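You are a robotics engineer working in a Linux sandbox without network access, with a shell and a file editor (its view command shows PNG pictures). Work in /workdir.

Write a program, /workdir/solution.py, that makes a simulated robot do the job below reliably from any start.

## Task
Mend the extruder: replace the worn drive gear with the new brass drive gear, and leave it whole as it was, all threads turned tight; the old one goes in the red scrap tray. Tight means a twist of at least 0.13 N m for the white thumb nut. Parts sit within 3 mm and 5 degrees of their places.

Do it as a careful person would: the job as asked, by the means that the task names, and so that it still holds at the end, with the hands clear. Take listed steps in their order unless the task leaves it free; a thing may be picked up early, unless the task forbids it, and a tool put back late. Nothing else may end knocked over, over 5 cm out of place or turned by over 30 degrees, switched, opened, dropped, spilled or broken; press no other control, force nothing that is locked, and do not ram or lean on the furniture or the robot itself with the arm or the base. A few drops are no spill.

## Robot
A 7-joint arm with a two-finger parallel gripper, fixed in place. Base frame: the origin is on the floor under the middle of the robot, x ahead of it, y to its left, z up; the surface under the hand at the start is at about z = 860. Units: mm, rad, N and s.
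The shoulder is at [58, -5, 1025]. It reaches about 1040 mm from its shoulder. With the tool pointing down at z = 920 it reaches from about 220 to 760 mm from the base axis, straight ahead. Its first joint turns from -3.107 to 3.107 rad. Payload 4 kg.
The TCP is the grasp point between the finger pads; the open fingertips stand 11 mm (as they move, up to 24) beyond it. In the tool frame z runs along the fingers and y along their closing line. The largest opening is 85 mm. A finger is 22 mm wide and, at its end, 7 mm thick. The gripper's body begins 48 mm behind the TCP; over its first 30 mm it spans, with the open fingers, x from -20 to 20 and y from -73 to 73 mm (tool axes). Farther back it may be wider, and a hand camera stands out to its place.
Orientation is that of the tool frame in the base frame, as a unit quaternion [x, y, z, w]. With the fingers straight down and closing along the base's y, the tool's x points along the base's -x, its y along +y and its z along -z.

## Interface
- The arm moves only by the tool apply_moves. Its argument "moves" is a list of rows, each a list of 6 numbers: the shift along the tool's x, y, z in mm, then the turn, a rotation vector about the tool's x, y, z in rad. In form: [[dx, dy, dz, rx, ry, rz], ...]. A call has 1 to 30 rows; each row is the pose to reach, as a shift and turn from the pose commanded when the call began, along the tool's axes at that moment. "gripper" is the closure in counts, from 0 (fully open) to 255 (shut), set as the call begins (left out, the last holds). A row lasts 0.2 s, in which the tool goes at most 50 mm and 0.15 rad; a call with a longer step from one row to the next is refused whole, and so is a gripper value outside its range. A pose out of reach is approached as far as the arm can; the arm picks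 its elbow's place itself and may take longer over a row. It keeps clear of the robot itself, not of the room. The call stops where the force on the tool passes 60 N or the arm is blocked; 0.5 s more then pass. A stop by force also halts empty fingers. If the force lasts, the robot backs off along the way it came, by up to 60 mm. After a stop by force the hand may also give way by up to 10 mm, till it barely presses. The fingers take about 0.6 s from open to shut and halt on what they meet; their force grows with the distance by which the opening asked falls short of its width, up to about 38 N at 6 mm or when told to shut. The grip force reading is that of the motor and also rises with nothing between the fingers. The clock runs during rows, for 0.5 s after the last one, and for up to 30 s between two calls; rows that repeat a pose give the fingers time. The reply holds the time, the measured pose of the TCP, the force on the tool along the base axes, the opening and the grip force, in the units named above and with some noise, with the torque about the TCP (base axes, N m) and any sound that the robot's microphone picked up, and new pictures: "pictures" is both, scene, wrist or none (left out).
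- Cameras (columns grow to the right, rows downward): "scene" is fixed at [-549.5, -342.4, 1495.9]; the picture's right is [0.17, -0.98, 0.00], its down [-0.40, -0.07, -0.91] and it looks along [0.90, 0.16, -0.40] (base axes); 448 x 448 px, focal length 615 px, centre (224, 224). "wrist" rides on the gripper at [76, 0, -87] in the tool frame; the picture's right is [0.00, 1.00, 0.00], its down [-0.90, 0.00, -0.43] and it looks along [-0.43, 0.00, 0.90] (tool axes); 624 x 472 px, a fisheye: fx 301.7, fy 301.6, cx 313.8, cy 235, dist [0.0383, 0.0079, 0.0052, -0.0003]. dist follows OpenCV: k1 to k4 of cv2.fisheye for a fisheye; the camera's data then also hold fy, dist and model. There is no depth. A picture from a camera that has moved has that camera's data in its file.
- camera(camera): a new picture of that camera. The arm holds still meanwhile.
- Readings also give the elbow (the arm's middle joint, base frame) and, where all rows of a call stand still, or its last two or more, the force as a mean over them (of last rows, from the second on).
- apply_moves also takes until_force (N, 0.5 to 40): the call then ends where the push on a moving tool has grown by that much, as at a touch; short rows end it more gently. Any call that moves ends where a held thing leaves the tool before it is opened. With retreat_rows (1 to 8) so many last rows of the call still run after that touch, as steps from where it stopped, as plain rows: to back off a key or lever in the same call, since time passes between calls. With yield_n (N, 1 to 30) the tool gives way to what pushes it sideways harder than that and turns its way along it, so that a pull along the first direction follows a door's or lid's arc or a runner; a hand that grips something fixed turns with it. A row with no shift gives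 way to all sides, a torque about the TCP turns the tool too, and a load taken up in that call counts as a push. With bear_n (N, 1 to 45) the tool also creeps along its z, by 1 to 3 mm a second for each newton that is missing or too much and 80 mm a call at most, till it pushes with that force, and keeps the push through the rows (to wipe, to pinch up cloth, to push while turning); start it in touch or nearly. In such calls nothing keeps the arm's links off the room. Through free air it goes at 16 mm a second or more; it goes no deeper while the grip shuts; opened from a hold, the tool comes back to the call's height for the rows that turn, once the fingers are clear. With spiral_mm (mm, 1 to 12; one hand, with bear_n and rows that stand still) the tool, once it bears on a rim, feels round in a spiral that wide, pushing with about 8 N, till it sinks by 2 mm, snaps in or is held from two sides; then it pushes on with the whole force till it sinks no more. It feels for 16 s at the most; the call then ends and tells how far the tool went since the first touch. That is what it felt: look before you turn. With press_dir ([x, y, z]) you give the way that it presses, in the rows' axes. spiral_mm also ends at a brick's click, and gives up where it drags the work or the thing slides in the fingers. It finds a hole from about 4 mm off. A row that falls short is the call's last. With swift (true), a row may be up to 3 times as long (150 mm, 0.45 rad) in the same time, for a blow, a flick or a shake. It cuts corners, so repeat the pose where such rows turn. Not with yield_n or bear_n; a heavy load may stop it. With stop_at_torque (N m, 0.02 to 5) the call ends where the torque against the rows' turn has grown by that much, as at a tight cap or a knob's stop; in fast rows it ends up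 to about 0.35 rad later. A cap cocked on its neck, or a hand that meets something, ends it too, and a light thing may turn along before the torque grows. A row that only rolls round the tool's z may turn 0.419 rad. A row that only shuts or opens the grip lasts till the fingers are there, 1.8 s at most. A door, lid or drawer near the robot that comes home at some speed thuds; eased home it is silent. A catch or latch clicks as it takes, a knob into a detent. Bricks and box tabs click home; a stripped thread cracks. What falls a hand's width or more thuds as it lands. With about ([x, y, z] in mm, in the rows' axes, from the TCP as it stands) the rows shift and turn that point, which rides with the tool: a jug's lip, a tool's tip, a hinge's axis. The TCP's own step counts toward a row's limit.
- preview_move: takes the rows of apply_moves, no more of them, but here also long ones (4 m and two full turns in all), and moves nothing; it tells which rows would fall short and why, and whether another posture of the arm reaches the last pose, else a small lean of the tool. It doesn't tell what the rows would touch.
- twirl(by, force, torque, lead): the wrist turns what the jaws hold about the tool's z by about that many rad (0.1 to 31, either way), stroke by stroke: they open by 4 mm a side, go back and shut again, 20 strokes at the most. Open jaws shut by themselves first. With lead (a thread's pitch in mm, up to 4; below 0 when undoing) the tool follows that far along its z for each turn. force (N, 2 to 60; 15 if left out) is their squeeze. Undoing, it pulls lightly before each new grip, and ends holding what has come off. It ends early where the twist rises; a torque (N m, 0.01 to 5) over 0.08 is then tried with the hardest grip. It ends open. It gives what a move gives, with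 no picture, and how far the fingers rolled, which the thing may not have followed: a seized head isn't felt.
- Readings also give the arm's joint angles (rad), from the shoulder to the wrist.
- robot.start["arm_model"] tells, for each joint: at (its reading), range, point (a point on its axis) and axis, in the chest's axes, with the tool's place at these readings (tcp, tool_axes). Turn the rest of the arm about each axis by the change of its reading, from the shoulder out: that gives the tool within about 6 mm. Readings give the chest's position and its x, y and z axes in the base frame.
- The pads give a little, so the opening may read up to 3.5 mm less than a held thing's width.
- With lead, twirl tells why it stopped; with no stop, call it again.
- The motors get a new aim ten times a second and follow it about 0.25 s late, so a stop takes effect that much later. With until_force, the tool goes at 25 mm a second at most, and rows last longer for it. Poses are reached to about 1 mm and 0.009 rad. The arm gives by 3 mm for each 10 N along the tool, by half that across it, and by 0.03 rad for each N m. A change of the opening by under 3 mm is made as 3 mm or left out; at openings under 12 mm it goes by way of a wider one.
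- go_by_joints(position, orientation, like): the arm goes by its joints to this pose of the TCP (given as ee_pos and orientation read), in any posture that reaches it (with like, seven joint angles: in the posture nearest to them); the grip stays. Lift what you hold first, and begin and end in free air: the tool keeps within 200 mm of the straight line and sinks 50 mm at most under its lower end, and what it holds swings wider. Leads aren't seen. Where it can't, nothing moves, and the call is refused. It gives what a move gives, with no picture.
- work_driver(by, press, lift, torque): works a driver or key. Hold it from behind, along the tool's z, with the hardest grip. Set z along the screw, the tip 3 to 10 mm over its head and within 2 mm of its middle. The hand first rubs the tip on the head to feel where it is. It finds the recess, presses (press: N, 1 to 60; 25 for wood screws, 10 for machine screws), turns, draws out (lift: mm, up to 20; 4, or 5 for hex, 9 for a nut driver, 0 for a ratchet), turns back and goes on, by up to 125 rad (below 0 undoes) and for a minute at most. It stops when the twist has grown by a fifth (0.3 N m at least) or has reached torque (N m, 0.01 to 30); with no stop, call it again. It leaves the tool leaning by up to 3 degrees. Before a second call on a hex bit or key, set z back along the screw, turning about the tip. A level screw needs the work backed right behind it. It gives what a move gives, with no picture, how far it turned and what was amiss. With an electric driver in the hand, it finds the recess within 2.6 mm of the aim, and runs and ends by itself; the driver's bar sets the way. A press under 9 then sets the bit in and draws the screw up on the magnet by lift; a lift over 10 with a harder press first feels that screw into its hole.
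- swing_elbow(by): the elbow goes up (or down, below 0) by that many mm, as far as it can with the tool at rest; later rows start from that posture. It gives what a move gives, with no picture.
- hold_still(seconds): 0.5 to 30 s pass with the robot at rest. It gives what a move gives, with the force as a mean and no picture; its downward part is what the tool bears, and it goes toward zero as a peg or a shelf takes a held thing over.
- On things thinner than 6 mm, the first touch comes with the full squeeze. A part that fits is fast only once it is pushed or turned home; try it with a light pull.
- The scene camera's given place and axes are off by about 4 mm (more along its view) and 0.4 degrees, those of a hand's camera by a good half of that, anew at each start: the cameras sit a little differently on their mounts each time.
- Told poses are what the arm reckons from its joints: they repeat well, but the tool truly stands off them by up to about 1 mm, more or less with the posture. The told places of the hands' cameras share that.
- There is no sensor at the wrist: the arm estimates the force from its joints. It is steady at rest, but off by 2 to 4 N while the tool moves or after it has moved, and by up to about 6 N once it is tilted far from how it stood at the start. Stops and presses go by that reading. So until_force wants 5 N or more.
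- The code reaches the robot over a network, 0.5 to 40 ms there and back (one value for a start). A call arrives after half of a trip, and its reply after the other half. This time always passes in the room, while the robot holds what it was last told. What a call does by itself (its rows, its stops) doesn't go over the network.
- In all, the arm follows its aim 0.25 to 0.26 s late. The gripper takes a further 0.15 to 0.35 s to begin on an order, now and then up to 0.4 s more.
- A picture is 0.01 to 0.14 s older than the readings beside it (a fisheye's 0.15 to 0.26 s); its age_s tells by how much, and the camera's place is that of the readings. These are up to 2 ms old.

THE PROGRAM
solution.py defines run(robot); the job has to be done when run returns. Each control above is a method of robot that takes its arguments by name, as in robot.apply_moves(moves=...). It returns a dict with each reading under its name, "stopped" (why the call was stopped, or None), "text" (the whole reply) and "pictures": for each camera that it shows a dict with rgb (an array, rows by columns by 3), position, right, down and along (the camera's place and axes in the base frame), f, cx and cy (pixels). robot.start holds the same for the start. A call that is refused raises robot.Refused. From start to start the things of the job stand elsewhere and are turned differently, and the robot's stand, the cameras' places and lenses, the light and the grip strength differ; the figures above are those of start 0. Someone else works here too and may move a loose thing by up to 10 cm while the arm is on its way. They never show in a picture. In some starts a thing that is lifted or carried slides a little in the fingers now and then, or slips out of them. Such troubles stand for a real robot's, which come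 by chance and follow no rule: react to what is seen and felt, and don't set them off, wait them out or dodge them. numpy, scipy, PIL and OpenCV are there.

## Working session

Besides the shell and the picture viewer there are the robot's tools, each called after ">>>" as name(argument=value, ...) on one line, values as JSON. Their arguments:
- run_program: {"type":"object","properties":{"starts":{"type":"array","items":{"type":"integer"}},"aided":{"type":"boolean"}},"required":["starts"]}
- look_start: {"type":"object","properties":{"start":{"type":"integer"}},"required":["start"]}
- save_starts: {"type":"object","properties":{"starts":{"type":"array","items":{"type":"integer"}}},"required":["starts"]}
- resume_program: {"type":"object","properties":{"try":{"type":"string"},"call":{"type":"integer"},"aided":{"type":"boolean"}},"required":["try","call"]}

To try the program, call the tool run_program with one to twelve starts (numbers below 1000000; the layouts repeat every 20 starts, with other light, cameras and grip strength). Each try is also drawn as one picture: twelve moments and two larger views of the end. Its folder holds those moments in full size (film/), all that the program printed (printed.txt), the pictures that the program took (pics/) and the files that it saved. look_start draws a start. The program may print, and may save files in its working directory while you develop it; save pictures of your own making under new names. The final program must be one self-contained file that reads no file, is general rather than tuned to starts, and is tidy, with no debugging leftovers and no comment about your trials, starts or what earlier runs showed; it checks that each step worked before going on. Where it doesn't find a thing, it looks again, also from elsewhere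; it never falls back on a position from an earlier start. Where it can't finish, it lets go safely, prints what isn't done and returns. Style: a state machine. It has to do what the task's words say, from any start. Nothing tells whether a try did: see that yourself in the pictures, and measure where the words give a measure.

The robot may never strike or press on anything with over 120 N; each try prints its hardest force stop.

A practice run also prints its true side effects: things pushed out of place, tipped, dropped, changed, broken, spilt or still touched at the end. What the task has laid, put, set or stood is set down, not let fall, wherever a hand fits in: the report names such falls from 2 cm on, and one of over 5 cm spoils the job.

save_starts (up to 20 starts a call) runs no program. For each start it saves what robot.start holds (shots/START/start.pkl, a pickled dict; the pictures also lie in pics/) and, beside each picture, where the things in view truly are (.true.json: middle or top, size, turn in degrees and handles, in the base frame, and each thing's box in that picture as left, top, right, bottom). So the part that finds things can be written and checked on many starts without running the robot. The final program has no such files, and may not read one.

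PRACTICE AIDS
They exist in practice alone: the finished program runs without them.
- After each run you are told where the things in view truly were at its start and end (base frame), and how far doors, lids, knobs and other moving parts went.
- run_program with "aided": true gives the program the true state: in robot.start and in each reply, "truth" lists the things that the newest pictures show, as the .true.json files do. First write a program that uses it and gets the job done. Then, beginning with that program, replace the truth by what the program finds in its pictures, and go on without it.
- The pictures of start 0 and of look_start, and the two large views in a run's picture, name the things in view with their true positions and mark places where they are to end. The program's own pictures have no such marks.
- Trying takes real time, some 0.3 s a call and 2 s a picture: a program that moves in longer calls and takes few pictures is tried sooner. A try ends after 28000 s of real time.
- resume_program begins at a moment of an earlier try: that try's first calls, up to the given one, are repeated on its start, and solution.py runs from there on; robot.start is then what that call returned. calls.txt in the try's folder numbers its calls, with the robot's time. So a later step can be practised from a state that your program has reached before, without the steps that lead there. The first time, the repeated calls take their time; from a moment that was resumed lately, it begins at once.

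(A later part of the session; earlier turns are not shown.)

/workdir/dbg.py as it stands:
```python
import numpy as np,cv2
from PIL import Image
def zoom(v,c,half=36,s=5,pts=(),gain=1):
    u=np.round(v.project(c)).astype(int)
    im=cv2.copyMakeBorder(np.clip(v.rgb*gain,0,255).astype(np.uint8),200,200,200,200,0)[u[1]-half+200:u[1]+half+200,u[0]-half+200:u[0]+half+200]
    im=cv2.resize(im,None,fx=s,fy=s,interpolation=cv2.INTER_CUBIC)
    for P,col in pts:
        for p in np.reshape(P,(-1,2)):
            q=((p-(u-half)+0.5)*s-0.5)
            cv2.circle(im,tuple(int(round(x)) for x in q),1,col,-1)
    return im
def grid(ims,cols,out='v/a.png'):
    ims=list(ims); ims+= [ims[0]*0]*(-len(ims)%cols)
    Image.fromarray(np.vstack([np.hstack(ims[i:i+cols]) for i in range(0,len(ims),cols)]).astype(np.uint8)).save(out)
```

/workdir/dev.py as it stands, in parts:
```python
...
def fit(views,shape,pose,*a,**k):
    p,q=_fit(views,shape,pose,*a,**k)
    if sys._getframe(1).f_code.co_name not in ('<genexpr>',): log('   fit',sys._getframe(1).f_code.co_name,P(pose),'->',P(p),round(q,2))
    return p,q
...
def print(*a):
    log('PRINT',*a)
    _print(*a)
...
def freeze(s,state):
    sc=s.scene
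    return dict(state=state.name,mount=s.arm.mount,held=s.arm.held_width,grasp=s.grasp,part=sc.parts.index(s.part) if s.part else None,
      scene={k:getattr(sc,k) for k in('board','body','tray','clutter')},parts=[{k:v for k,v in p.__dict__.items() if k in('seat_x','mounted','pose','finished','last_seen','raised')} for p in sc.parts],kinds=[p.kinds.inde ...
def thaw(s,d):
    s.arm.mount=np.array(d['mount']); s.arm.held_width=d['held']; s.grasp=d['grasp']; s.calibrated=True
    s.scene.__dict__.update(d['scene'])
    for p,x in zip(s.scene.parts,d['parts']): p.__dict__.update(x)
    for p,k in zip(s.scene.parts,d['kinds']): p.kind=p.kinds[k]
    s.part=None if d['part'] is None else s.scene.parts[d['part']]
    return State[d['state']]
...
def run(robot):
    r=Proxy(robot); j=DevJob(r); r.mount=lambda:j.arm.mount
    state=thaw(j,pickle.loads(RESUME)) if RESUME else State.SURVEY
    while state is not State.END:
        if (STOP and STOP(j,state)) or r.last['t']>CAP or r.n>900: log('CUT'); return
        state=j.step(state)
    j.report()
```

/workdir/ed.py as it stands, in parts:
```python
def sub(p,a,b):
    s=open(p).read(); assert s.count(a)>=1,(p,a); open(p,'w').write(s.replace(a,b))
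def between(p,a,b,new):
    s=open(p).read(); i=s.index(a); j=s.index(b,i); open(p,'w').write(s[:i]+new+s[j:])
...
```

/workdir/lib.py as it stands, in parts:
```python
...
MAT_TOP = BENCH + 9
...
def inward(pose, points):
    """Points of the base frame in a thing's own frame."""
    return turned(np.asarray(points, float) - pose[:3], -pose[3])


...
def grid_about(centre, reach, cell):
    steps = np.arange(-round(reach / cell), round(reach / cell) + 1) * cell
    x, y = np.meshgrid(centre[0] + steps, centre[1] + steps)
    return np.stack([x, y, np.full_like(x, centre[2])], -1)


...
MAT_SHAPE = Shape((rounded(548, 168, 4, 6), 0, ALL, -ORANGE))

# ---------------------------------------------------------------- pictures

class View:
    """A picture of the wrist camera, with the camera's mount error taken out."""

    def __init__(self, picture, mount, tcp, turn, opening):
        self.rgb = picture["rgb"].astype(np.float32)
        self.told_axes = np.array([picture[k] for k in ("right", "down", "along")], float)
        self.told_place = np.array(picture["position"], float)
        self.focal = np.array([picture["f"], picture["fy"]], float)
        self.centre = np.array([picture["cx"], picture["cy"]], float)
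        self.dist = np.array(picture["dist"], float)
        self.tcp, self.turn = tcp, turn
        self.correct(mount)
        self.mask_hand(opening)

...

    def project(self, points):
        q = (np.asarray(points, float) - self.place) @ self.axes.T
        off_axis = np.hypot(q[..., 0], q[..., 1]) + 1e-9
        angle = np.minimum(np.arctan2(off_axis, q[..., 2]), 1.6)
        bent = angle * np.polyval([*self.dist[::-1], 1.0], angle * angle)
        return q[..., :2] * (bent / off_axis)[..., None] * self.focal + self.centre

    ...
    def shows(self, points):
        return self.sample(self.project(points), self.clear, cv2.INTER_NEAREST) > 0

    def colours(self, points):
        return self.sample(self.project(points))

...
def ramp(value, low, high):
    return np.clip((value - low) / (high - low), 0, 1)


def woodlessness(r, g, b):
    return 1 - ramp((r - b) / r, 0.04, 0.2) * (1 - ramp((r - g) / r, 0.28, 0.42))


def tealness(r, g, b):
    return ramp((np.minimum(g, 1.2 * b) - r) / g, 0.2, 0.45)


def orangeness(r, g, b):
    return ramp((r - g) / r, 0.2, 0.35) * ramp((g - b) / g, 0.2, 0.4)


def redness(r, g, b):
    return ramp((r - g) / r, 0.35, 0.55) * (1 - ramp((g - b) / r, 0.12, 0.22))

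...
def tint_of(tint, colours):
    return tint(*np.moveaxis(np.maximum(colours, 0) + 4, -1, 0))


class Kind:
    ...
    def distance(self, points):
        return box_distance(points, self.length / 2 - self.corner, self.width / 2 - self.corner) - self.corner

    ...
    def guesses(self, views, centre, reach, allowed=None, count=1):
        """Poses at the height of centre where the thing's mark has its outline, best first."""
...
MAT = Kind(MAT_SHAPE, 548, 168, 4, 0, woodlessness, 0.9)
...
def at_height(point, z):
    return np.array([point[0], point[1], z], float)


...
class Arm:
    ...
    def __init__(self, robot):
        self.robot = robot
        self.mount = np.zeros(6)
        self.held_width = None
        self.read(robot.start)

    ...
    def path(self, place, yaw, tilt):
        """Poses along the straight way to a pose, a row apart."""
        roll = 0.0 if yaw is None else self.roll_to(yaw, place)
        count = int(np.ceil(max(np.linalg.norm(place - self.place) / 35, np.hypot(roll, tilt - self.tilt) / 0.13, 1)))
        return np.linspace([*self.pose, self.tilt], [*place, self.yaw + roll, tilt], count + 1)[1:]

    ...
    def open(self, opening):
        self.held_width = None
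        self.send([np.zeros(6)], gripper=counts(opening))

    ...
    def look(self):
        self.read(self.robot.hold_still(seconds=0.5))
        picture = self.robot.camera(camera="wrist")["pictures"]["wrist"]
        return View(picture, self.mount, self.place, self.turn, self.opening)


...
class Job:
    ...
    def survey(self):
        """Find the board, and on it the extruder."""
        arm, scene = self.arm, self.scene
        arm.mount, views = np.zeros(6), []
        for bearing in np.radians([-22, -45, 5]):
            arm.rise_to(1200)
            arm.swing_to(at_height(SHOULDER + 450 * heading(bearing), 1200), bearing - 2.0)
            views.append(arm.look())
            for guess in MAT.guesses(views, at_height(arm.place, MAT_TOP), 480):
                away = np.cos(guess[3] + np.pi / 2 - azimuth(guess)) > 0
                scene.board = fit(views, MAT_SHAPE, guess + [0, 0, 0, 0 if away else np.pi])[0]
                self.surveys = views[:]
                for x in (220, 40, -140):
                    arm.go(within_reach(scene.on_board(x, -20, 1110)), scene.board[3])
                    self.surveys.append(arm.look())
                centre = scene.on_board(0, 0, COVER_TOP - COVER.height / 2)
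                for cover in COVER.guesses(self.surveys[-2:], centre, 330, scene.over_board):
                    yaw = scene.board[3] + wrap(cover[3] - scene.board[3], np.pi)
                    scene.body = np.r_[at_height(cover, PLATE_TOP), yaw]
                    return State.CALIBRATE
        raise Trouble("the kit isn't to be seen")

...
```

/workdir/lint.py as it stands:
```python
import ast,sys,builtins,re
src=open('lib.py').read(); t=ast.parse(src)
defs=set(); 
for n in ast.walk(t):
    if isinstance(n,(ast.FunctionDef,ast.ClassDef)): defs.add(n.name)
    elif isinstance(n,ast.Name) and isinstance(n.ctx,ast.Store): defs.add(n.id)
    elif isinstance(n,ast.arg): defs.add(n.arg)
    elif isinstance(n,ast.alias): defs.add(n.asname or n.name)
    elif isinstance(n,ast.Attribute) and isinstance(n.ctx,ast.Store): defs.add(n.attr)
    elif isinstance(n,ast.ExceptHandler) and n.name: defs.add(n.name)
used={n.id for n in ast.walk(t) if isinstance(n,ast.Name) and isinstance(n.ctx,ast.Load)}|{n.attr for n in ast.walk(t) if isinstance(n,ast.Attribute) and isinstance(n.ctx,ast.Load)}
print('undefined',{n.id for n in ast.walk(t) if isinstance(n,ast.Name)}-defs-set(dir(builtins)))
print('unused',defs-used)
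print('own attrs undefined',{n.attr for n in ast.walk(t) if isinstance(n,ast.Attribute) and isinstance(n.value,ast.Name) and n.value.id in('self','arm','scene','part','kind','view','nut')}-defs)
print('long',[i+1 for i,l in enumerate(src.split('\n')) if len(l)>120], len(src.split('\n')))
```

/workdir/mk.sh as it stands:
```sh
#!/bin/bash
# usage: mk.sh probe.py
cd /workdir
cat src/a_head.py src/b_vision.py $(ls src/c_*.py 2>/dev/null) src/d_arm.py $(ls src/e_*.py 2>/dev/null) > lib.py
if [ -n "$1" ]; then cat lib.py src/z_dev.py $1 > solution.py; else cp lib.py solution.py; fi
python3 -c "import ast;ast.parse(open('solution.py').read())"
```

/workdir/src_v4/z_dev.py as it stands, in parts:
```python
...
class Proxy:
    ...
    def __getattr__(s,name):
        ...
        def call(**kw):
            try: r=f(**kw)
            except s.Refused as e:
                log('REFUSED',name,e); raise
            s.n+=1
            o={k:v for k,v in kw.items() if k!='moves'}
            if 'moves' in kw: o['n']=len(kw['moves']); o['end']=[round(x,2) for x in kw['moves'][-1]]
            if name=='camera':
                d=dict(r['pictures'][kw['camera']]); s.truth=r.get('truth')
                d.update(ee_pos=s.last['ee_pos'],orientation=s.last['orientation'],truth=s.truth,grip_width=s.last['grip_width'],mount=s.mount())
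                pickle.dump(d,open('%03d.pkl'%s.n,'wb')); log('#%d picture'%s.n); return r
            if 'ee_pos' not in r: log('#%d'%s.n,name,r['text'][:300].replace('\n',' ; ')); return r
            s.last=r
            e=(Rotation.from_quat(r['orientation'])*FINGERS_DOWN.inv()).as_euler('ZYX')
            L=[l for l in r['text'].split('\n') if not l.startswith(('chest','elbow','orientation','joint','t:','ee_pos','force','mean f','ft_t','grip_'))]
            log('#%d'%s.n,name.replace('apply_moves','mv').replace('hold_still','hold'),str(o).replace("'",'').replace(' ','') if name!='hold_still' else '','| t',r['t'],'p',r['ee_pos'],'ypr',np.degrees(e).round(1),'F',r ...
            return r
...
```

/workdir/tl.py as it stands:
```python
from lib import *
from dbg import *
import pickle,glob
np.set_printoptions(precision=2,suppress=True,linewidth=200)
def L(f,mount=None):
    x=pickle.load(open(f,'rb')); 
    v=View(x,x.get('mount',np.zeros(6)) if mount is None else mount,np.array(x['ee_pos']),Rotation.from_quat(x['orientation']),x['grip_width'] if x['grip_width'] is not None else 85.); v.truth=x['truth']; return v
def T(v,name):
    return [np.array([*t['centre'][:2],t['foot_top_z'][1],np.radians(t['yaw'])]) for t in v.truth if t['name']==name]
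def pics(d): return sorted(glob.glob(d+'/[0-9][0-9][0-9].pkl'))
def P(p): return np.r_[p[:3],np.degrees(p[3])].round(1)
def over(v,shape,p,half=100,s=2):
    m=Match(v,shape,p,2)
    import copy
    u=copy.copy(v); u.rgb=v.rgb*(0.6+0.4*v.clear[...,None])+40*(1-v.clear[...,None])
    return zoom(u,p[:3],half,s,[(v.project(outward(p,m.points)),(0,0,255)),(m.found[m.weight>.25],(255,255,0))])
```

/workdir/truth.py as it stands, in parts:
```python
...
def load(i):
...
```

View /workdir/v/a.png

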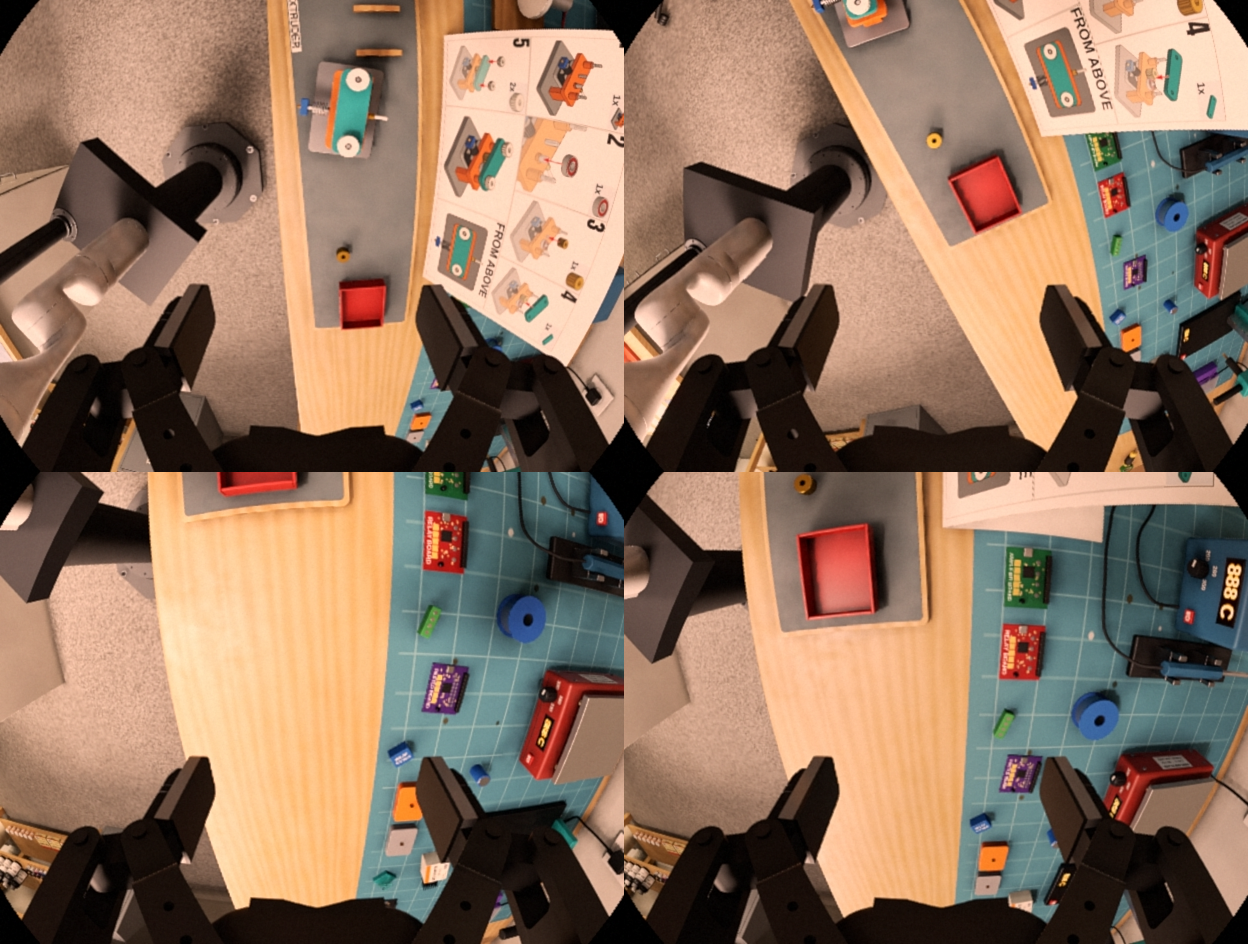

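```bash
cd /workdir && cat > t44.py <<'E'
from tl import *
import os,sys
seen=set(); R=[]
for d in sorted(glob.glob('runs/0*'),reverse=True):
    s=int(d.split('start')[1])
    F=pics(d)
    if s in seen or not F or not os.path.basename(F[0]).startswith(('003','004')): continue
    out=[]
    for f in F[:40]:
        try: v=L(f)
        except Exception as e: continue
        if not v.truth: continue
        b=[t for t in v.truth if t['name']=='extruder kit board']
        if not b: continue
        p=np.array([*b[0]['centre'][:2],MAT_TOP,np.radians(b[0]['yaw'])])
        g=grid_about(p,290,6); dd=MAT.distance(inward(p,g)); sh=v.shows(g); c=v.colours(g)
        m=sh&(dd<-6); w=sh&(dd>2)&(dd<14)
        if m.sum()<200: continue
        mc=np.median(c[m],0); wc=np.median(c[w],0) if w.sum()>20 else np.full(3,np.nan)
        grip=np.median(v.rgb[440:465,270:360].reshape(-1,3),0)
        out.append([mc[1],mc[0]/mc[1],mc[2]/mc[1],wc[0]/wc[1],wc[2]/wc[1],*grip])
    if out:
        seen.add(s); out=np.array(out); R.append((s,out[0],out[:,1].min(),out[:,1].max(),len(out)))
for r in sorted(R,key=lambda r:r[1][1]-r[1][2]): print(r[0],r[1],round(r[2],2),round(r[3],2),r[4])
E
python3 t44.py
```

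```text
74 [118.61   0.92   1.07   1.16   0.76   6.     5.     4.  ] 0.73 1.12 40
51 [121.95   0.93   1.07   1.19   0.72  15.    13.    12.  ] 0.71 1.05 40
27 [138.21   0.91   1.03   1.11   0.74  13.    12.    10.  ] 0.89 1.02 23
62 [110.21   0.92   1.03   1.15   0.7   14.    12.     9.  ] 0.79 1.33 40
33 [121.27   0.91   1.02   1.11   0.72   6.     5.     3.  ] 0.86 1.05 23
50 [146.51   0.92   1.01   1.14   0.72  14.    11.     7.  ] 0.83 1.23 40
40 [118.26   0.95   1.03   1.2    0.69  14.    12.     9.  ] 0.66 1.04 37
59 [138.81   0.92   1.     1.13   0.69  23.    21.    16.  ] 0.44 1.03 40
4 [114.91   0.95   1.02   1.2    0.69  11.     9.     7.  ] 0.6 1.07 40
64 [154.74   0.94   1.     1.11   0.72  18.    16.    12.  ] 0.63 1.03 40
66 [120.37   0.93   0.99   1.15   0.69  27.    25.    20.  ] 0.82 1.05 40
46 [133.87   0.9    0.96   1.2    0.66  28.    24.    19.  ] 0.9 0.98 3
21 [110.57   0.96   1.01   1.23   0.67  11.     8.     6.  ] 0.91 0.99 23
65 [127.22   0.97   0.99   1.12   0.68   9.     7.     5.  ] 0.61 1.04 40
67 [142.46   0.95   0.98   1.16   0.69  15.    12.     8.  ] 0.63 1.09 40
53 [131.32   0.96   0.98   1.15   0.68  19.    16.    11.  ] 0.79 1.18 40
49 [133.75   0.96   0.99   1.2    0.68  20.    17.    13.  ] 0.58 1.01 37
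60 [121.15   0.96   0.98   1.17   0.66  13.    11.     8.  ] 0.67 1.05 40
57 [115.72   0.97   0.98   1.22   0.65  20.    16.    13.  ] 0.62 1.12 40
75 [140.1    0.98   0.99   1.18   0.72  25.    20.    15.  ] 0.73 1.16 40
68 [130.46   0.99   0.99   1.15   0.69  22.    19.    15.  ] 0.86 1.05 40
35 [128.96   0.95   0.95   1.15   0.67  19.    15.    11.  ] 0.71 1.13 40
42 [104.18   0.98   0.98   1.23   0.65  17.    14.    12.  ] 0.69 1.14 37
29 [123.88   0.99   0.98   1.23   0.66  10.     7.     5.  ] 0.95 1.02 23
22 [117.41   0.99   0.98   1.22   0.65  18.    15.    11.  ] 0.91 1.02 23
54 [129.82   0.97   0.96   1.2    0.66  13.     9.     6.  ] 0.87 1.09 40
76 [128.17   0.98   0.97   1.19   0.65  19.    16.    12.  ] 0.57 1.05 40
31 [140.13   0.98   0.96   1.16   0.71  28.    23.    17.  ] 0.94 1.0 23
69 [118.73   0.96   0.93   1.17   0.64   9.     7.     4.  ] 0.64 1.04 40
73 [124.     0.99   0.96   1.17   0.68  16.    13.     9.  ] 0.72 1.13 40
20 [127.72   0.98   0.95   1.18   0.71  26.    21.    16.  ] 0.62 1.07 40
58 [120.69   0.98   0.95   1.22   0.65  17.    14.    10.  ] 0.46 1.1 40
43 [127.53   1.     0.97   1.22   0.66  24.    19.    14.  ] 0.93 1.21 40
63 [146.88   0.97   0.94   1.15   0.67  26.    21.    16.  ] 0.7 1.36 40
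55 [132.1    0.99   0.96   1.17   0.69  22.    16.    12.  ] 0.68 1.14 40
72 [117.29   1.03   0.99   1.16   0.72  15.    13.    10.  ] 0.8 1.63 40
38 [131.57   0.98   0.95   1.22   0.66  21.    17.    13.  ] 0.94 1.05 40
32 [93.47  1.01  0.98  1.2   0.67 20.   16.   12.  ] 0.87 1.07 37
1 [141.78   1.01   0.97   1.24   0.67  17.    13.     9.  ] 0.71 1.36 40
26 [122.73   1.03   0.98   1.17   0.69  17.    14.    12.  ] 0.91 1.13 39
25 [125.05   1.03   0.97   1.22   0.66  21.    17.    12.  ] 0.99 1.15 23
70 [148.99   1.     0.94   1.22   0.64  23.    18.    12.  ] 0.85 1.2 40
44 [159.87   0.97   0.91   1.17   0.65  18.    14.     8.  ] 0.72 1.33 40
61 [107.36   0.97   0.9    1.24   0.59   6.     4.     3.  ] 0.68 1.87 40
41 [135.58   1.03   0.95   1.22   0.69  24.    17.    13.  ] 0.7 1.12 37
47 [156.41   1.01   0.92   1.16   0.69  22.    17.    12.  ] 0.88 1.25 37
23 [119.01   1.     0.91   1.22   0.62  11.     7.     4.  ] 0.92 1.09 40
45 [101.16   1.03   0.94   1.24   0.63  16.    12.     8.  ] 0.85 1.19 38
56 [119.76   1.06   0.95   1.23   0.65  13.     8.     6.  ] 0.57 1.21 40
48 [130.67   1.01   0.9    1.16   0.66  27.    23.    15.  ] 0.91 1.11 36
28 [103.2    1.04   0.92   1.19   0.61   8.     5.     4.  ] 0.95 1.22 23
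71 [125.68   1.21   0.89   1.39   0.67  21.    12.     7.  ] 1.21 1.21 8
```

>>> save_starts(starts=[71,77,78,79,80,81,82,83,84,85,86,87,88,89,90,91,92,93,94,95])

```text
shots/71: start.pkl, pics/000_scene.true.json, pics/000_wrist.true.json
shots/77: start.pkl, pics/000_scene.true.json, pics/000_wrist.true.json
shots/78: start.pkl, pics/000_scene.true.json, pics/000_wrist.true.json
shots/79: start.pkl, pics/000_scene.true.json, pics/000_wrist.true.json
shots/80: start.pkl, pics/000_scene.true.json, pics/000_wrist.true.json
shots/81: start.pkl, pics/000_scene.true.json, pics/000_wrist.true.json
shots/82: start.pkl, pics/000_scene.true.json, pics/000_wrist.true.json
shots/83: start.pkl, pics/000_scene.true.json, pics/000_wrist.true.json
shots/84: start.pkl, pics/000_scene.true.json, pics/000_wrist.true.json
shots/85: start.pkl, pics/000_scene.true.json, pics/000_wrist.true.json
shots/86: start.pkl, pics/000_scene.true.json, pics/000_wrist.true.json
shots/87: start.pkl, pics/000_scene.true.json, pics/000_wrist.true.json
shots/88: start.pkl, pics/000_scene.true.json, pics/000_wrist.true.json
shots/89: start.pkl, pics/000_scene.true.json, pics/000_wrist.true.json
shots/90: start.pkl, pics/000_scene.true.json, pics/000_wrist.true.json
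shots/91: start.pkl, pics/000_scene.true.json, pics/000_wrist.true.json
shots/92: start.pkl, pics/000_scene.true.json, pics/000_wrist.true.json
shots/93: start.pkl, pics/000_scene.true.json, pics/000_wrist.true.json
shots/94: start.pkl, pics/000_scene.true.json, pics/000_wrist.true.json
shots/95: start.pkl, pics/000_scene.true.json, pics/000_wrist.true.json
```

>>> save_starts(starts=[96,97,98,99,100,101,102,103,104,105,106,107,108,109,110,111,112,113,114,115])

```text
shots/96: start.pkl, pics/000_scene.true.json, pics/000_wrist.true.json
shots/97: start.pkl, pics/000_scene.true.json, pics/000_wrist.true.json
shots/98: start.pkl, pics/000_scene.true.json, pics/000_wrist.true.json
shots/99: start.pkl, pics/000_scene.true.json, pics/000_wrist.true.json
shots/100: start.pkl, pics/000_scene.true.json, pics/000_wrist.true.json
shots/101: start.pkl, pics/000_scene.true.json, pics/000_wrist.true.json
shots/102: start.pkl, pics/000_scene.true.json, pics/000_wrist.true.json
shots/103: start.pkl, pics/000_scene.true.json, pics/000_wrist.true.json
shots/104: start.pkl, pics/000_scene.true.json, pics/000_wrist.true.json
shots/105: start.pkl, pics/000_scene.true.json, pics/000_wrist.true.json
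shots/106: start.pkl, pics/000_scene.true.json, pics/000_wrist.true.json
shots/107: start.pkl, pics/000_scene.true.json, pics/000_wrist.true.json
shots/108: start.pkl, pics/000_scene.true.json, pics/000_wrist.true.json
shots/109: start.pkl, pics/000_scene.true.json, pics/000_wrist.true.json
shots/110: start.pkl, pics/000_scene.true.json, pics/000_wrist.true.json
shots/111: start.pkl, pics/000_scene.true.json, pics/000_wrist.true.json
shots/112: start.pkl, pics/000_scene.true.json, pics/000_wrist.true.json
shots/113: start.pkl, pics/000_scene.true.json, pics/000_wrist.true.json
shots/114: start.pkl, pics/000_scene.true.json, pics/000_wrist.true.json
shots/115: start.pkl, pics/000_scene.true.json, pics/000_wrist.true.json
```

>>> save_starts(starts=[116,117,118,119,120,121,122,123,124,125,126,127,128,129,130,131,132,133,134,135])

```text
shots/116: start.pkl, pics/000_scene.true.json, pics/000_wrist.true.json
shots/117: start.pkl, pics/000_scene.true.json, pics/000_wrist.true.json
shots/118: start.pkl, pics/000_scene.true.json, pics/000_wrist.true.json
shots/119: start.pkl, pics/000_scene.true.json, pics/000_wrist.true.json
shots/120: start.pkl, pics/000_scene.true.json, pics/000_wrist.true.json
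shots/121: start.pkl, pics/000_scene.true.json, pics/000_wrist.true.json
shots/122: start.pkl, pics/000_scene.true.json, pics/000_wrist.true.json
shots/123: start.pkl, pics/000_scene.true.json, pics/000_wrist.true.json
shots/124: start.pkl, pics/000_scene.true.json, pics/000_wrist.true.json
shots/125: start.pkl, pics/000_scene.true.json, pics/000_wrist.true.json
shots/126: start.pkl, pics/000_scene.true.json, pics/000_wrist.true.json
shots/127: start.pkl, pics/000_scene.true.json, pics/000_wrist.true.json
shots/128: start.pkl, pics/000_scene.true.json, pics/000_wrist.true.json
shots/129: start.pkl, pics/000_scene.true.json, pics/000_wrist.true.json
shots/130: start.pkl, pics/000_scene.true.json, pics/000_wrist.true.json
shots/131: start.pkl, pics/000_scene.true.json, pics/000_wrist.true.json
shots/132: start.pkl, pics/000_scene.true.json, pics/000_wrist.true.json
shots/133: start.pkl, pics/000_scene.true.json, pics/000_wrist.true.json
shots/134: start.pkl, pics/000_scene.true.json, pics/000_wrist.true.json
shots/135: start.pkl, pics/000_scene.true.json, pics/000_wrist.true.json
```

>>> save_starts(starts=[136,137,138,139,140,141,142,143,144,145,146,147,148,149,150,151,152,153,154,155])

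```text
shots/136: start.pkl, pics/000_scene.true.json, pics/000_wrist.true.json
shots/137: start.pkl, pics/000_scene.true.json, pics/000_wrist.true.json
shots/138: start.pkl, pics/000_scene.true.json, pics/000_wrist.true.json
shots/139: start.pkl, pics/000_scene.true.json, pics/000_wrist.true.json
shots/140: start.pkl, pics/000_scene.true.json, pics/000_wrist.true.json
shots/141: start.pkl, pics/000_scene.true.json, pics/000_wrist.true.json
shots/142: start.pkl, pics/000_scene.true.json, pics/000_wrist.true.json
shots/143: start.pkl, pics/000_scene.true.json, pics/000_wrist.true.json
shots/144: start.pkl, pics/000_scene.true.json, pics/000_wrist.true.json
shots/145: start.pkl, pics/000_scene.true.json, pics/000_wrist.true.json
shots/146: start.pkl, pics/000_scene.true.json, pics/000_wrist.true.json
shots/147: start.pkl, pics/000_scene.true.json, pics/000_wrist.true.json
shots/148: start.pkl, pics/000_scene.true.json, pics/000_wrist.true.json
shots/149: start.pkl, pics/000_scene.true.json, pics/000_wrist.true.json
shots/150: start.pkl, pics/000_scene.true.json, pics/000_wrist.true.json
shots/151: start.pkl, pics/000_scene.true.json, pics/000_wrist.true.json
shots/152: start.pkl, pics/000_scene.true.json, pics/000_wrist.true.json
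shots/153: start.pkl, pics/000_scene.true.json, pics/000_wrist.true.json
shots/154: start.pkl, pics/000_scene.true.json, pics/000_wrist.true.json
shots/155: start.pkl, pics/000_scene.true.json, pics/000_wrist.true.json
```

>>> save_starts(starts=[156,157,158,159,160,161,162,163,164,165,166,167,168,169,170,171,172,173,174,175])

```text
shots/156: start.pkl, pics/000_scene.true.json, pics/000_wrist.true.json
shots/157: start.pkl, pics/000_scene.true.json, pics/000_wrist.true.json
shots/158: start.pkl, pics/000_scene.true.json, pics/000_wrist.true.json
shots/159: start.pkl, pics/000_scene.true.json, pics/000_wrist.true.json
shots/160: start.pkl, pics/000_scene.true.json, pics/000_wrist.true.json
shots/161: start.pkl, pics/000_scene.true.json, pics/000_wrist.true.json
shots/162: start.pkl, pics/000_scene.true.json, pics/000_wrist.true.json
shots/163: start.pkl, pics/000_scene.true.json, pics/000_wrist.true.json
shots/164: start.pkl, pics/000_scene.true.json, pics/000_wrist.true.json
shots/165: start.pkl, pics/000_scene.true.json, pics/000_wrist.true.json
shots/166: start.pkl, pics/000_scene.true.json, pics/000_wrist.true.json
shots/167: start.pkl, pics/000_scene.true.json, pics/000_wrist.true.json
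shots/168: start.pkl, pics/000_scene.true.json, pics/000_wrist.true.json
shots/169: start.pkl, pics/000_scene.true.json, pics/000_wrist.true.json
shots/170: start.pkl, pics/000_scene.true.json, pics/000_wrist.true.json
shots/171: start.pkl, pics/000_scene.true.json, pics/000_wrist.true.json
shots/172: start.pkl, pics/000_scene.true.json, pics/000_wrist.true.json
shots/173: start.pkl, pics/000_scene.true.json, pics/000_wrist.true.json
shots/174: start.pkl, pics/000_scene.true.json, pics/000_wrist.true.json
shots/175: start.pkl, pics/000_scene.true.json, pics/000_wrist.true.json
```

```bash
cd /workdir && python3 - <<'E'
from tl import *
import os
S=sorted(int(s) for s in os.listdir('shots') if int(s)>70)
ims=[]
for s in S:
    x=pickle.load(open(f'shots/{s}/start.pkl','rb'))
    im=cv2.resize(x['pictures']['wrist']['rgb'],(156,118),interpolation=cv2.INTER_AREA).copy()
    cv2.putText(im,str(s),(2,112),0,0.45,(255,255,0),1)
    ims.append(im)
grid(ims,10)
E
```

```text
(no output)
```

View /workdir/v/a.png

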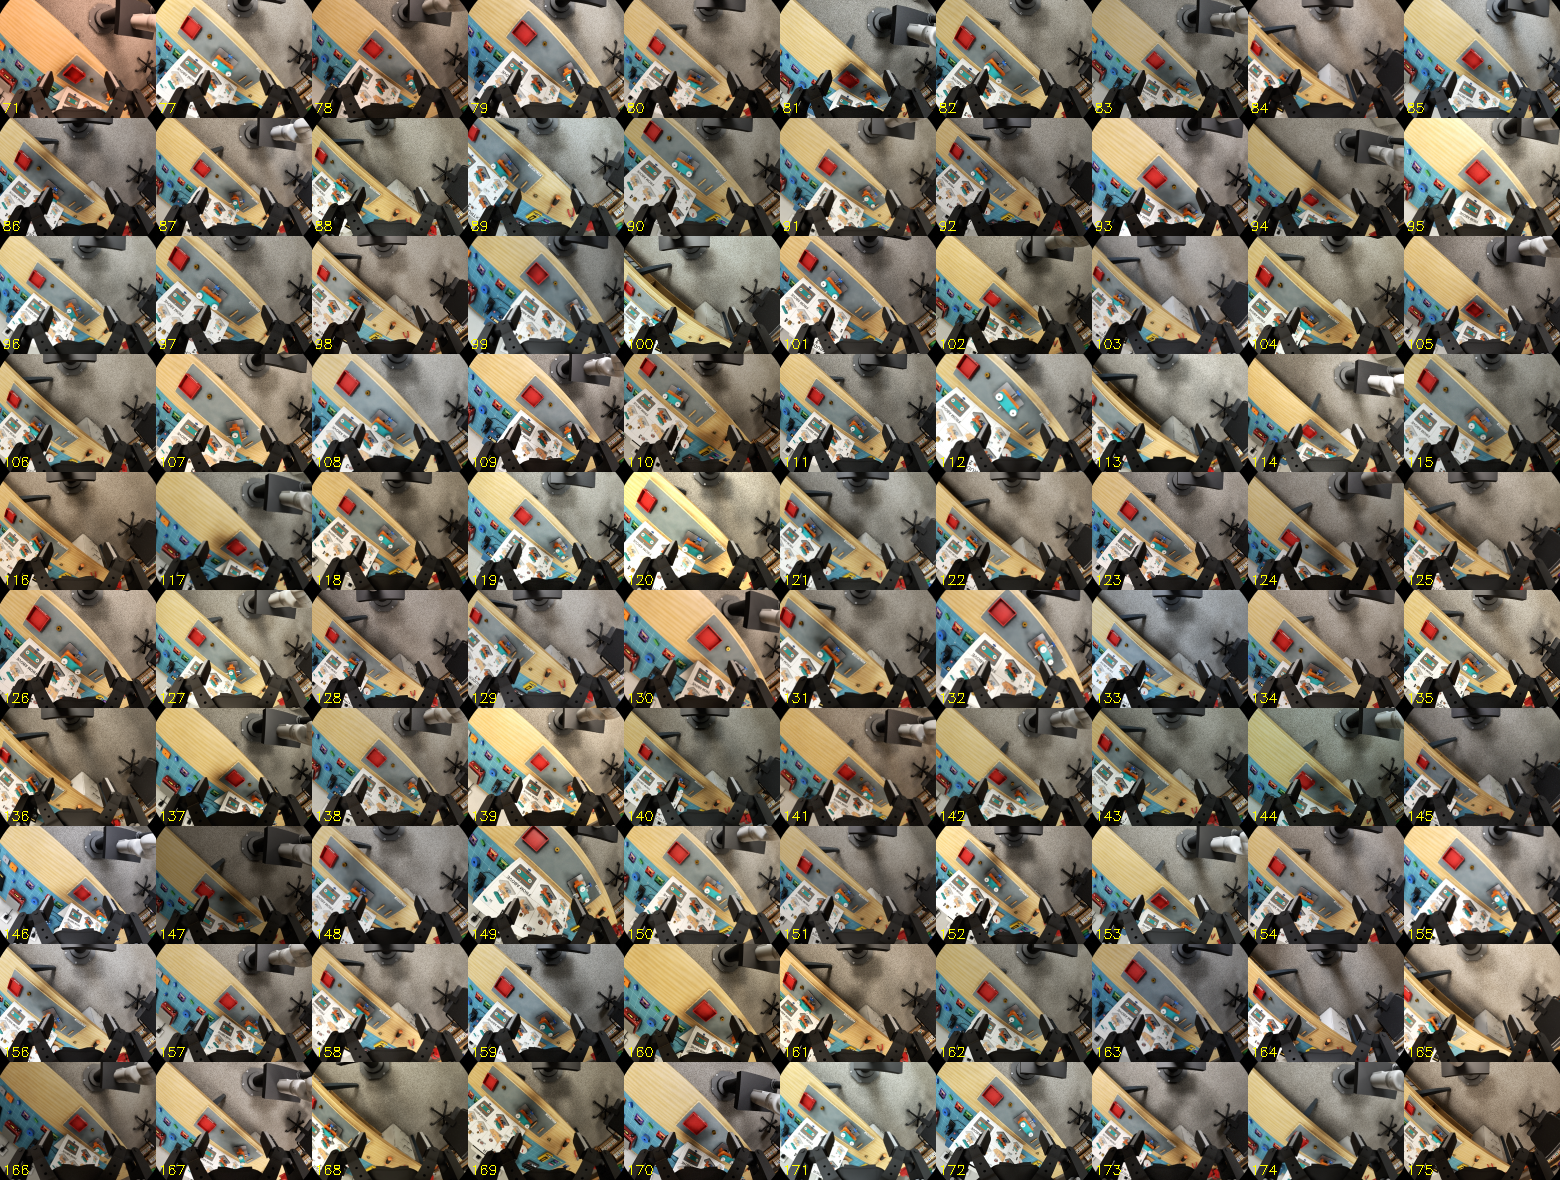

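```bash
cd /workdir && cat > t45.py <<'E'
from tl import *
import os,json
def matcol(v,b):
    p=np.array([*b['centre'][:2],MAT_TOP,np.radians(b['yaw'])])
    g=grid_about(p,290,4); dd=MAT.distance(inward(p,g)); sh=v.shows(g); c=v.colours(g)
    m=sh&(dd<-6)
    return np.median(c[m],0) if m.sum()>300 else None
def chroma(c): return np.array([c[0]/c[1],c[2]/c[1]])
# survey pictures of runs
seen=set(); R=[]
for d in sorted(glob.glob('runs/0*'),reverse=True):
    s=int(d.split('start')[1]); F=pics(d)
    if s in seen or not F or not os.path.basename(F[0]).startswith(('003','004')): continue
    v=L(F[0]); b=[t for t in v.truth or [] if t['name']=='extruder kit board']
    if not b: continue
    seen.add(s); mc=matcol(v,b[0]); px=v.rgb[v.clear>0]+1
    med=np.median(px/px[:,1:2],0)[[0,2]]
    levels=[matcol(L(f),b[0]) for f in F[1:12]]
    R.append([s,*chroma(mc),*(chroma(mc)/med),*(chroma(mc)/chroma(np.median(px,0))),mc[1],mc[1]/np.median(px[:,1]),*np.percentile([l[1]/mc[1] for l in levels if l is not None],[0,100])])
R=np.array(R); print(np.percentile(R[:,1:],[0,5,50,95,100],axis=0)); print(R[R[:,0]==71])
# start pictures
Q=[]
for s in sorted(int(s) for s in os.listdir('shots')):
    x=pickle.load(open(f'shots/{s}/start.pkl','rb'))
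    v=View(x['pictures']['wrist'],np.zeros(6),np.array(x['ee_pos']),Rotation.from_quat(x['orientation']),85.)
    t=json.load(open(f'shots/{s}/pics/000_wrist.true.json')); t=t if isinstance(t,list) else t.get('things',t)
    t2=json.load(open(f'shots/{s}/pics/000_scene.true.json')); t2=t2 if isinstance(t2,list) else t2.get('things',t2)
    b=[k for k in t+t2 if k['name']=='extruder kit board']
    if not b: continue
    mc=matcol(v,b[0])
    if mc is not None: Q.append([s,*chroma(mc),mc[1]])
Q=np.array(Q); print(len(Q))
for k,n in ((1,'r/g'),(2,'b/g'),(3,'level')):
    o=Q[np.argsort(Q[:,k])]; print(n,[(int(q[0]),round(q[k],2)) for q in [*o[:5],*o[-5:]]])
E
./mk.sh; python3 t45.py 2>&1 | sed 's/np.float64//g'
```

```text
[[  0.9    0.89   0.87   1.02   0.87   1.05  93.57   0.72   0.54   0.86]
 [  0.92   0.91   0.91   1.02   0.89   1.06 104.62   0.77   0.61   0.98]
 [  0.98   0.97   0.93   1.05   0.93   1.08 126.55   0.88   0.87   1.08]
 [  1.03   1.03   0.97   1.08   0.96   1.12 151.82   0.95   0.97   1.18]
 [  1.21   1.07   1.     1.08   0.98   1.13 159.64   0.95   1.01   1.23]]
[[ 71.     1.21   0.89   0.95   1.05   0.92   1.07 125.73   0.87   0.72   1.05]]
87
r/g [(144, (0.9)), (113, (0.91)), (89, (0.92)), (133, (0.92)), (99, (0.93)), (93, (1.18)), (147, (1.18)), (124, (1.18)), (71, (1.28)), (170, (1.3))]
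b/g [(160, (0.86)), (10, (0.87)), (71, (0.88)), (16, (0.88)), (147, (0.89)), (99, (1.04)), (89, (1.04)), (163, (1.09)), (133, (1.09)), (18, (1.12))]
level [(147, (40.85)), (81, (64.31)), (144, (68.87)), (124, (74.16)), (86, (81.09)), (113, (146.94)), (15, (150.05)), (155, (150.75)), (120, (155.38)), (14, (155.96))]
```

```bash
cd /workdir && cat > e12.py <<'E'
from ed import *
sub(V,'''    """A picture of the wrist camera, with the camera's mount error taken out."""

    def __init__(self, picture, mount, tcp, turn, opening):
        self.rgb = picture["rgb"].astype(np.float32)
''','''    """A picture of the wrist camera, with its colour cast and the camera's mount error taken out."""

    def __init__(self, picture, gains, mount, tcp, turn, opening):
        self.rgb = (picture["rgb"] * gains).astype(np.float32)
''')
sub(V,'''# ---------------------------------------------------------------- pictures

''','''# ---------------------------------------------------------------- pictures

# The median colour of a wide view of the room in plain light.
ROOM_COLOUR = np.array([152.0, 144.0, 133.0])


''')
sub(V,'''    def project(self, points):
''','''    def balance(self):
        """The gains that would give this wide view the room's plain colour; it is never made darker."""
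        rgb = self.rgb[self.clear > 0] + 1
        gains = ROOM_COLOUR / np.median(rgb[:, 1]) / np.median(rgb / rgb[:, 1:2], axis=0)
        return gains / min(gains[1], 1.0)

    def project(self, points):
''')
sub(A,'''        self.mount = np.zeros(6)
''','''        self.gains, self.mount = np.ones(3), np.zeros(6)
''')
sub(A,'View(picture, self.mount,','View(picture, self.gains, self.mount,')
sub(J,'''            views.append(arm.look())
            for guess in MAT.guesses(''','''            if not views:
                arm.gains = arm.gains * arm.look().balance()
            views.append(arm.look())
            for guess in MAT.guesses(''')
between(C,'def woodlessness','def orangeness','''def tealness(r, g, b):
    return ramp((np.minimum(g, 1.2 * b) - r) / g, 0.2, 0.45)


def matness(r, g, b):
    """Neither the bench's wood nor its blue cutting pad."""
    return (1 - ramp((r - b) / r, 0.04, 0.2) * (1 - ramp((r - g) / r, 0.28, 0.42))) * (1 - tealness(r, g, b))


''')
sub(C,'woodlessness','matness')
sub('src/z_dev.py','mount=s.mount())','mount=s.mount(),gains=s.gains())')
sub('dev.py','r.mount=lambda:j.arm.mount','r.mount=lambda:j.arm.mount; r.gains=lambda:j.arm.gains')
sub('dev.py','return dict(state=state.name,mount=s.arm.mount,','return dict(state=state.name,mount=s.arm.mount,gains=s.arm.gains,')
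sub('dev.py',"s.arm.mount=np.array(d['mount']);","s.arm.mount=np.array(d['mount']); s.arm.gains=np.array(d.get('gains',np.ones(3)));")
sub('tl.py',"def L(f,mount=None):","def L(f,mount=None,gains=None):")
sub('tl.py',"v=View(x,x.get(","v=View(x,x.get('gains',np.ones(3)) if gains is None else gains,x.get(")
E
python3 e12.py && ./mk.sh && python3 lint.py && cat > t46.py <<'E'
from tl import *
import os
seen=set(); R=[]
for d in sorted(glob.glob('runs/0*'),reverse=True):
    s=int(d.split('start')[1]); F=pics(d)
    if s in seen or not F or not os.path.basename(F[0]).startswith(('003','004')): continue
    v=L(F[0]); b=[t for t in v.truth or [] if t['name']=='extruder kit board']
    if not b: continue
    seen.add(s); g=v.balance(); v=L(F[0],gains=g)
    G=MAT.guesses([v],at_height(v.tcp,MAT_TOP),480,count=3)
    if not G: print(s,g,'none'); continue
    p,q=fit([v],MAT_SHAPE,G[0]); off=inward(np.r_[b[0]['centre'],np.radians(b[0]['yaw'])],p[:3])
    R.append(q)
    if q<0.8 or len(G)>1 or s==71 or abs(off[0])>10: print(s,g,len(G),round(q,2),off[:2])
print(len(R))
E
python3 t46.py
```

```text
undefined set()
unused {'screw_down', 'scrap', 'put_on', 'unscrew', 'tighten', 'calibrate', 'pick_up', 'lift_off', 'survey', '_', 'turn_up', 'choose', 'recover', 'search', 'inspect', 'give_up'}
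own attrs undefined set()
long [] 1420
76 [1.01 1.   1.01] 1 0.79 [-1.49 -0.46]
74 [1.14 1.1  1.03] 1 0.66 [-5.92  1.55]
71 [0.83 1.   1.09] 1 0.92 [3.31 1.16]
70 [1. 1. 1.] 3 0.92 [ 1.55 -1.49]
67 [1.02 1.   1.  ] 2 0.94 [0.73 1.46]
63 [1.01 1.   1.02] 2 0.94 [ 0.35 -1.28]
61 [1.15 1.14 1.23] 3 0.92 [ 0.52 -2.91]
58 [1.07 1.07 1.08] 1 0.54 [-1.02 -2.67]
57 [1.02 1.   0.99] 1 0.57 [-4.15  0.76]
46 [1.03 1.   0.99] none
45 [1.19 1.23 1.3 ] 1 0.51 [-2.57 -2.59]
47 [0.97 1.   1.06] 3 0.88 [-0.94  2.22]
41 [0.97 1.   0.99] 3 0.91 [-1.88 -1.92]
23 [1.   1.01 1.06] 2 0.53 [-0.82 -1.24]
20 [1.   1.   1.01] 1 0.56 [-3.92 -4.55]
1 [0.97 1.   1.  ] 2 0.92 [-3.4  -0.14]
31 [1.01 1.   0.98] 1 0.74 [-1.8   2.32]
27 [1.06 1.   0.95] 2 0.94 [1.05 1.49]
21 [1.1  1.09 1.06] 2 0.5 [ 4.59 -1.7 ]
51
```

```bash
cd /workdir && ls -d runs/*start46; grep -E "^#[0-9]+ (go_by|picture)|fit survey" runs/*start46/log.txt | cut -c1-200 | head; python3 - <<'E'
from tl import *
import lib
d=sorted(glob.glob('runs/*start46'))[-1]; F=pics(d); v=L(F[0]); v2=L(F[0],gains=v.balance())
b=[t for t in v.truth if t['name']=='extruder kit board'][0]; print(b['centre'],v.tcp)
MAT.contrast=0.3
for u in (v,v2):
    print([P(p) for p in MAT.guesses([u],at_height(v.tcp,MAT_TOP),480,count=3)])
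t=tint_of(matness,v2.rgb)
grid([v2.rgb.clip(0,255),np.repeat(t[...,None],3,2)*255],2)
E
```

```text
runs/018_start46
runs/019_start46
runs/018_start46/log.txt:#1 go_by_joints {position:[477.2327345550543,-168.5729670371604,1200.0],like:[-0.3839724354387525,0.2,0.0,1.3,0.0,1.6,1.1415926535897931],orientation:[0.929105332952238,0.3698
runs/018_start46/log.txt:#3 picture
runs/018_start46/log.txt:   fit survey [ 516.9 -145.   869.   223.9] -> [ 519.4 -141.7  869.   224.9] 0.82
runs/018_start46/log.txt:#6 picture
runs/018_start46/log.txt:#9 picture
runs/018_start46/log.txt:#12 picture
runs/018_start46/log.txt:#15 picture
runs/018_start46/log.txt:#18 picture
runs/018_start46/log.txt:#21 picture
runs/018_start46/log.txt:#24 picture
[520.0, -146.0, 868.0] [ 581.2 -127.8  980.5]
[array([ 845.2, -235.8,  869. ,  179.8]), array([ 545.2, -215.8,  869. ,  123.4]), array([705.2, -95.8, 869. , 117.1])]
[array([ 545.2, -215.8,  869. ,  123.4]), array([ 765.2, -131.8,  869. ,  150.6]), array([ 845.2, -239.8,  869. ,  179.8])]
```

View /workdir/v/a.png

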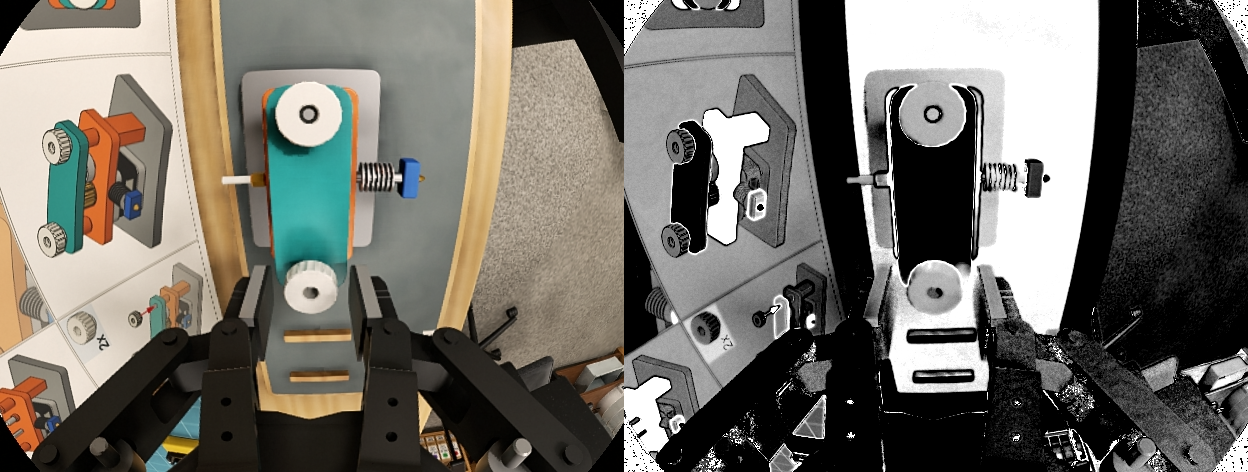

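```bash
cd /workdir && ./mk.sh dev.py
```

```text
(no output)
```

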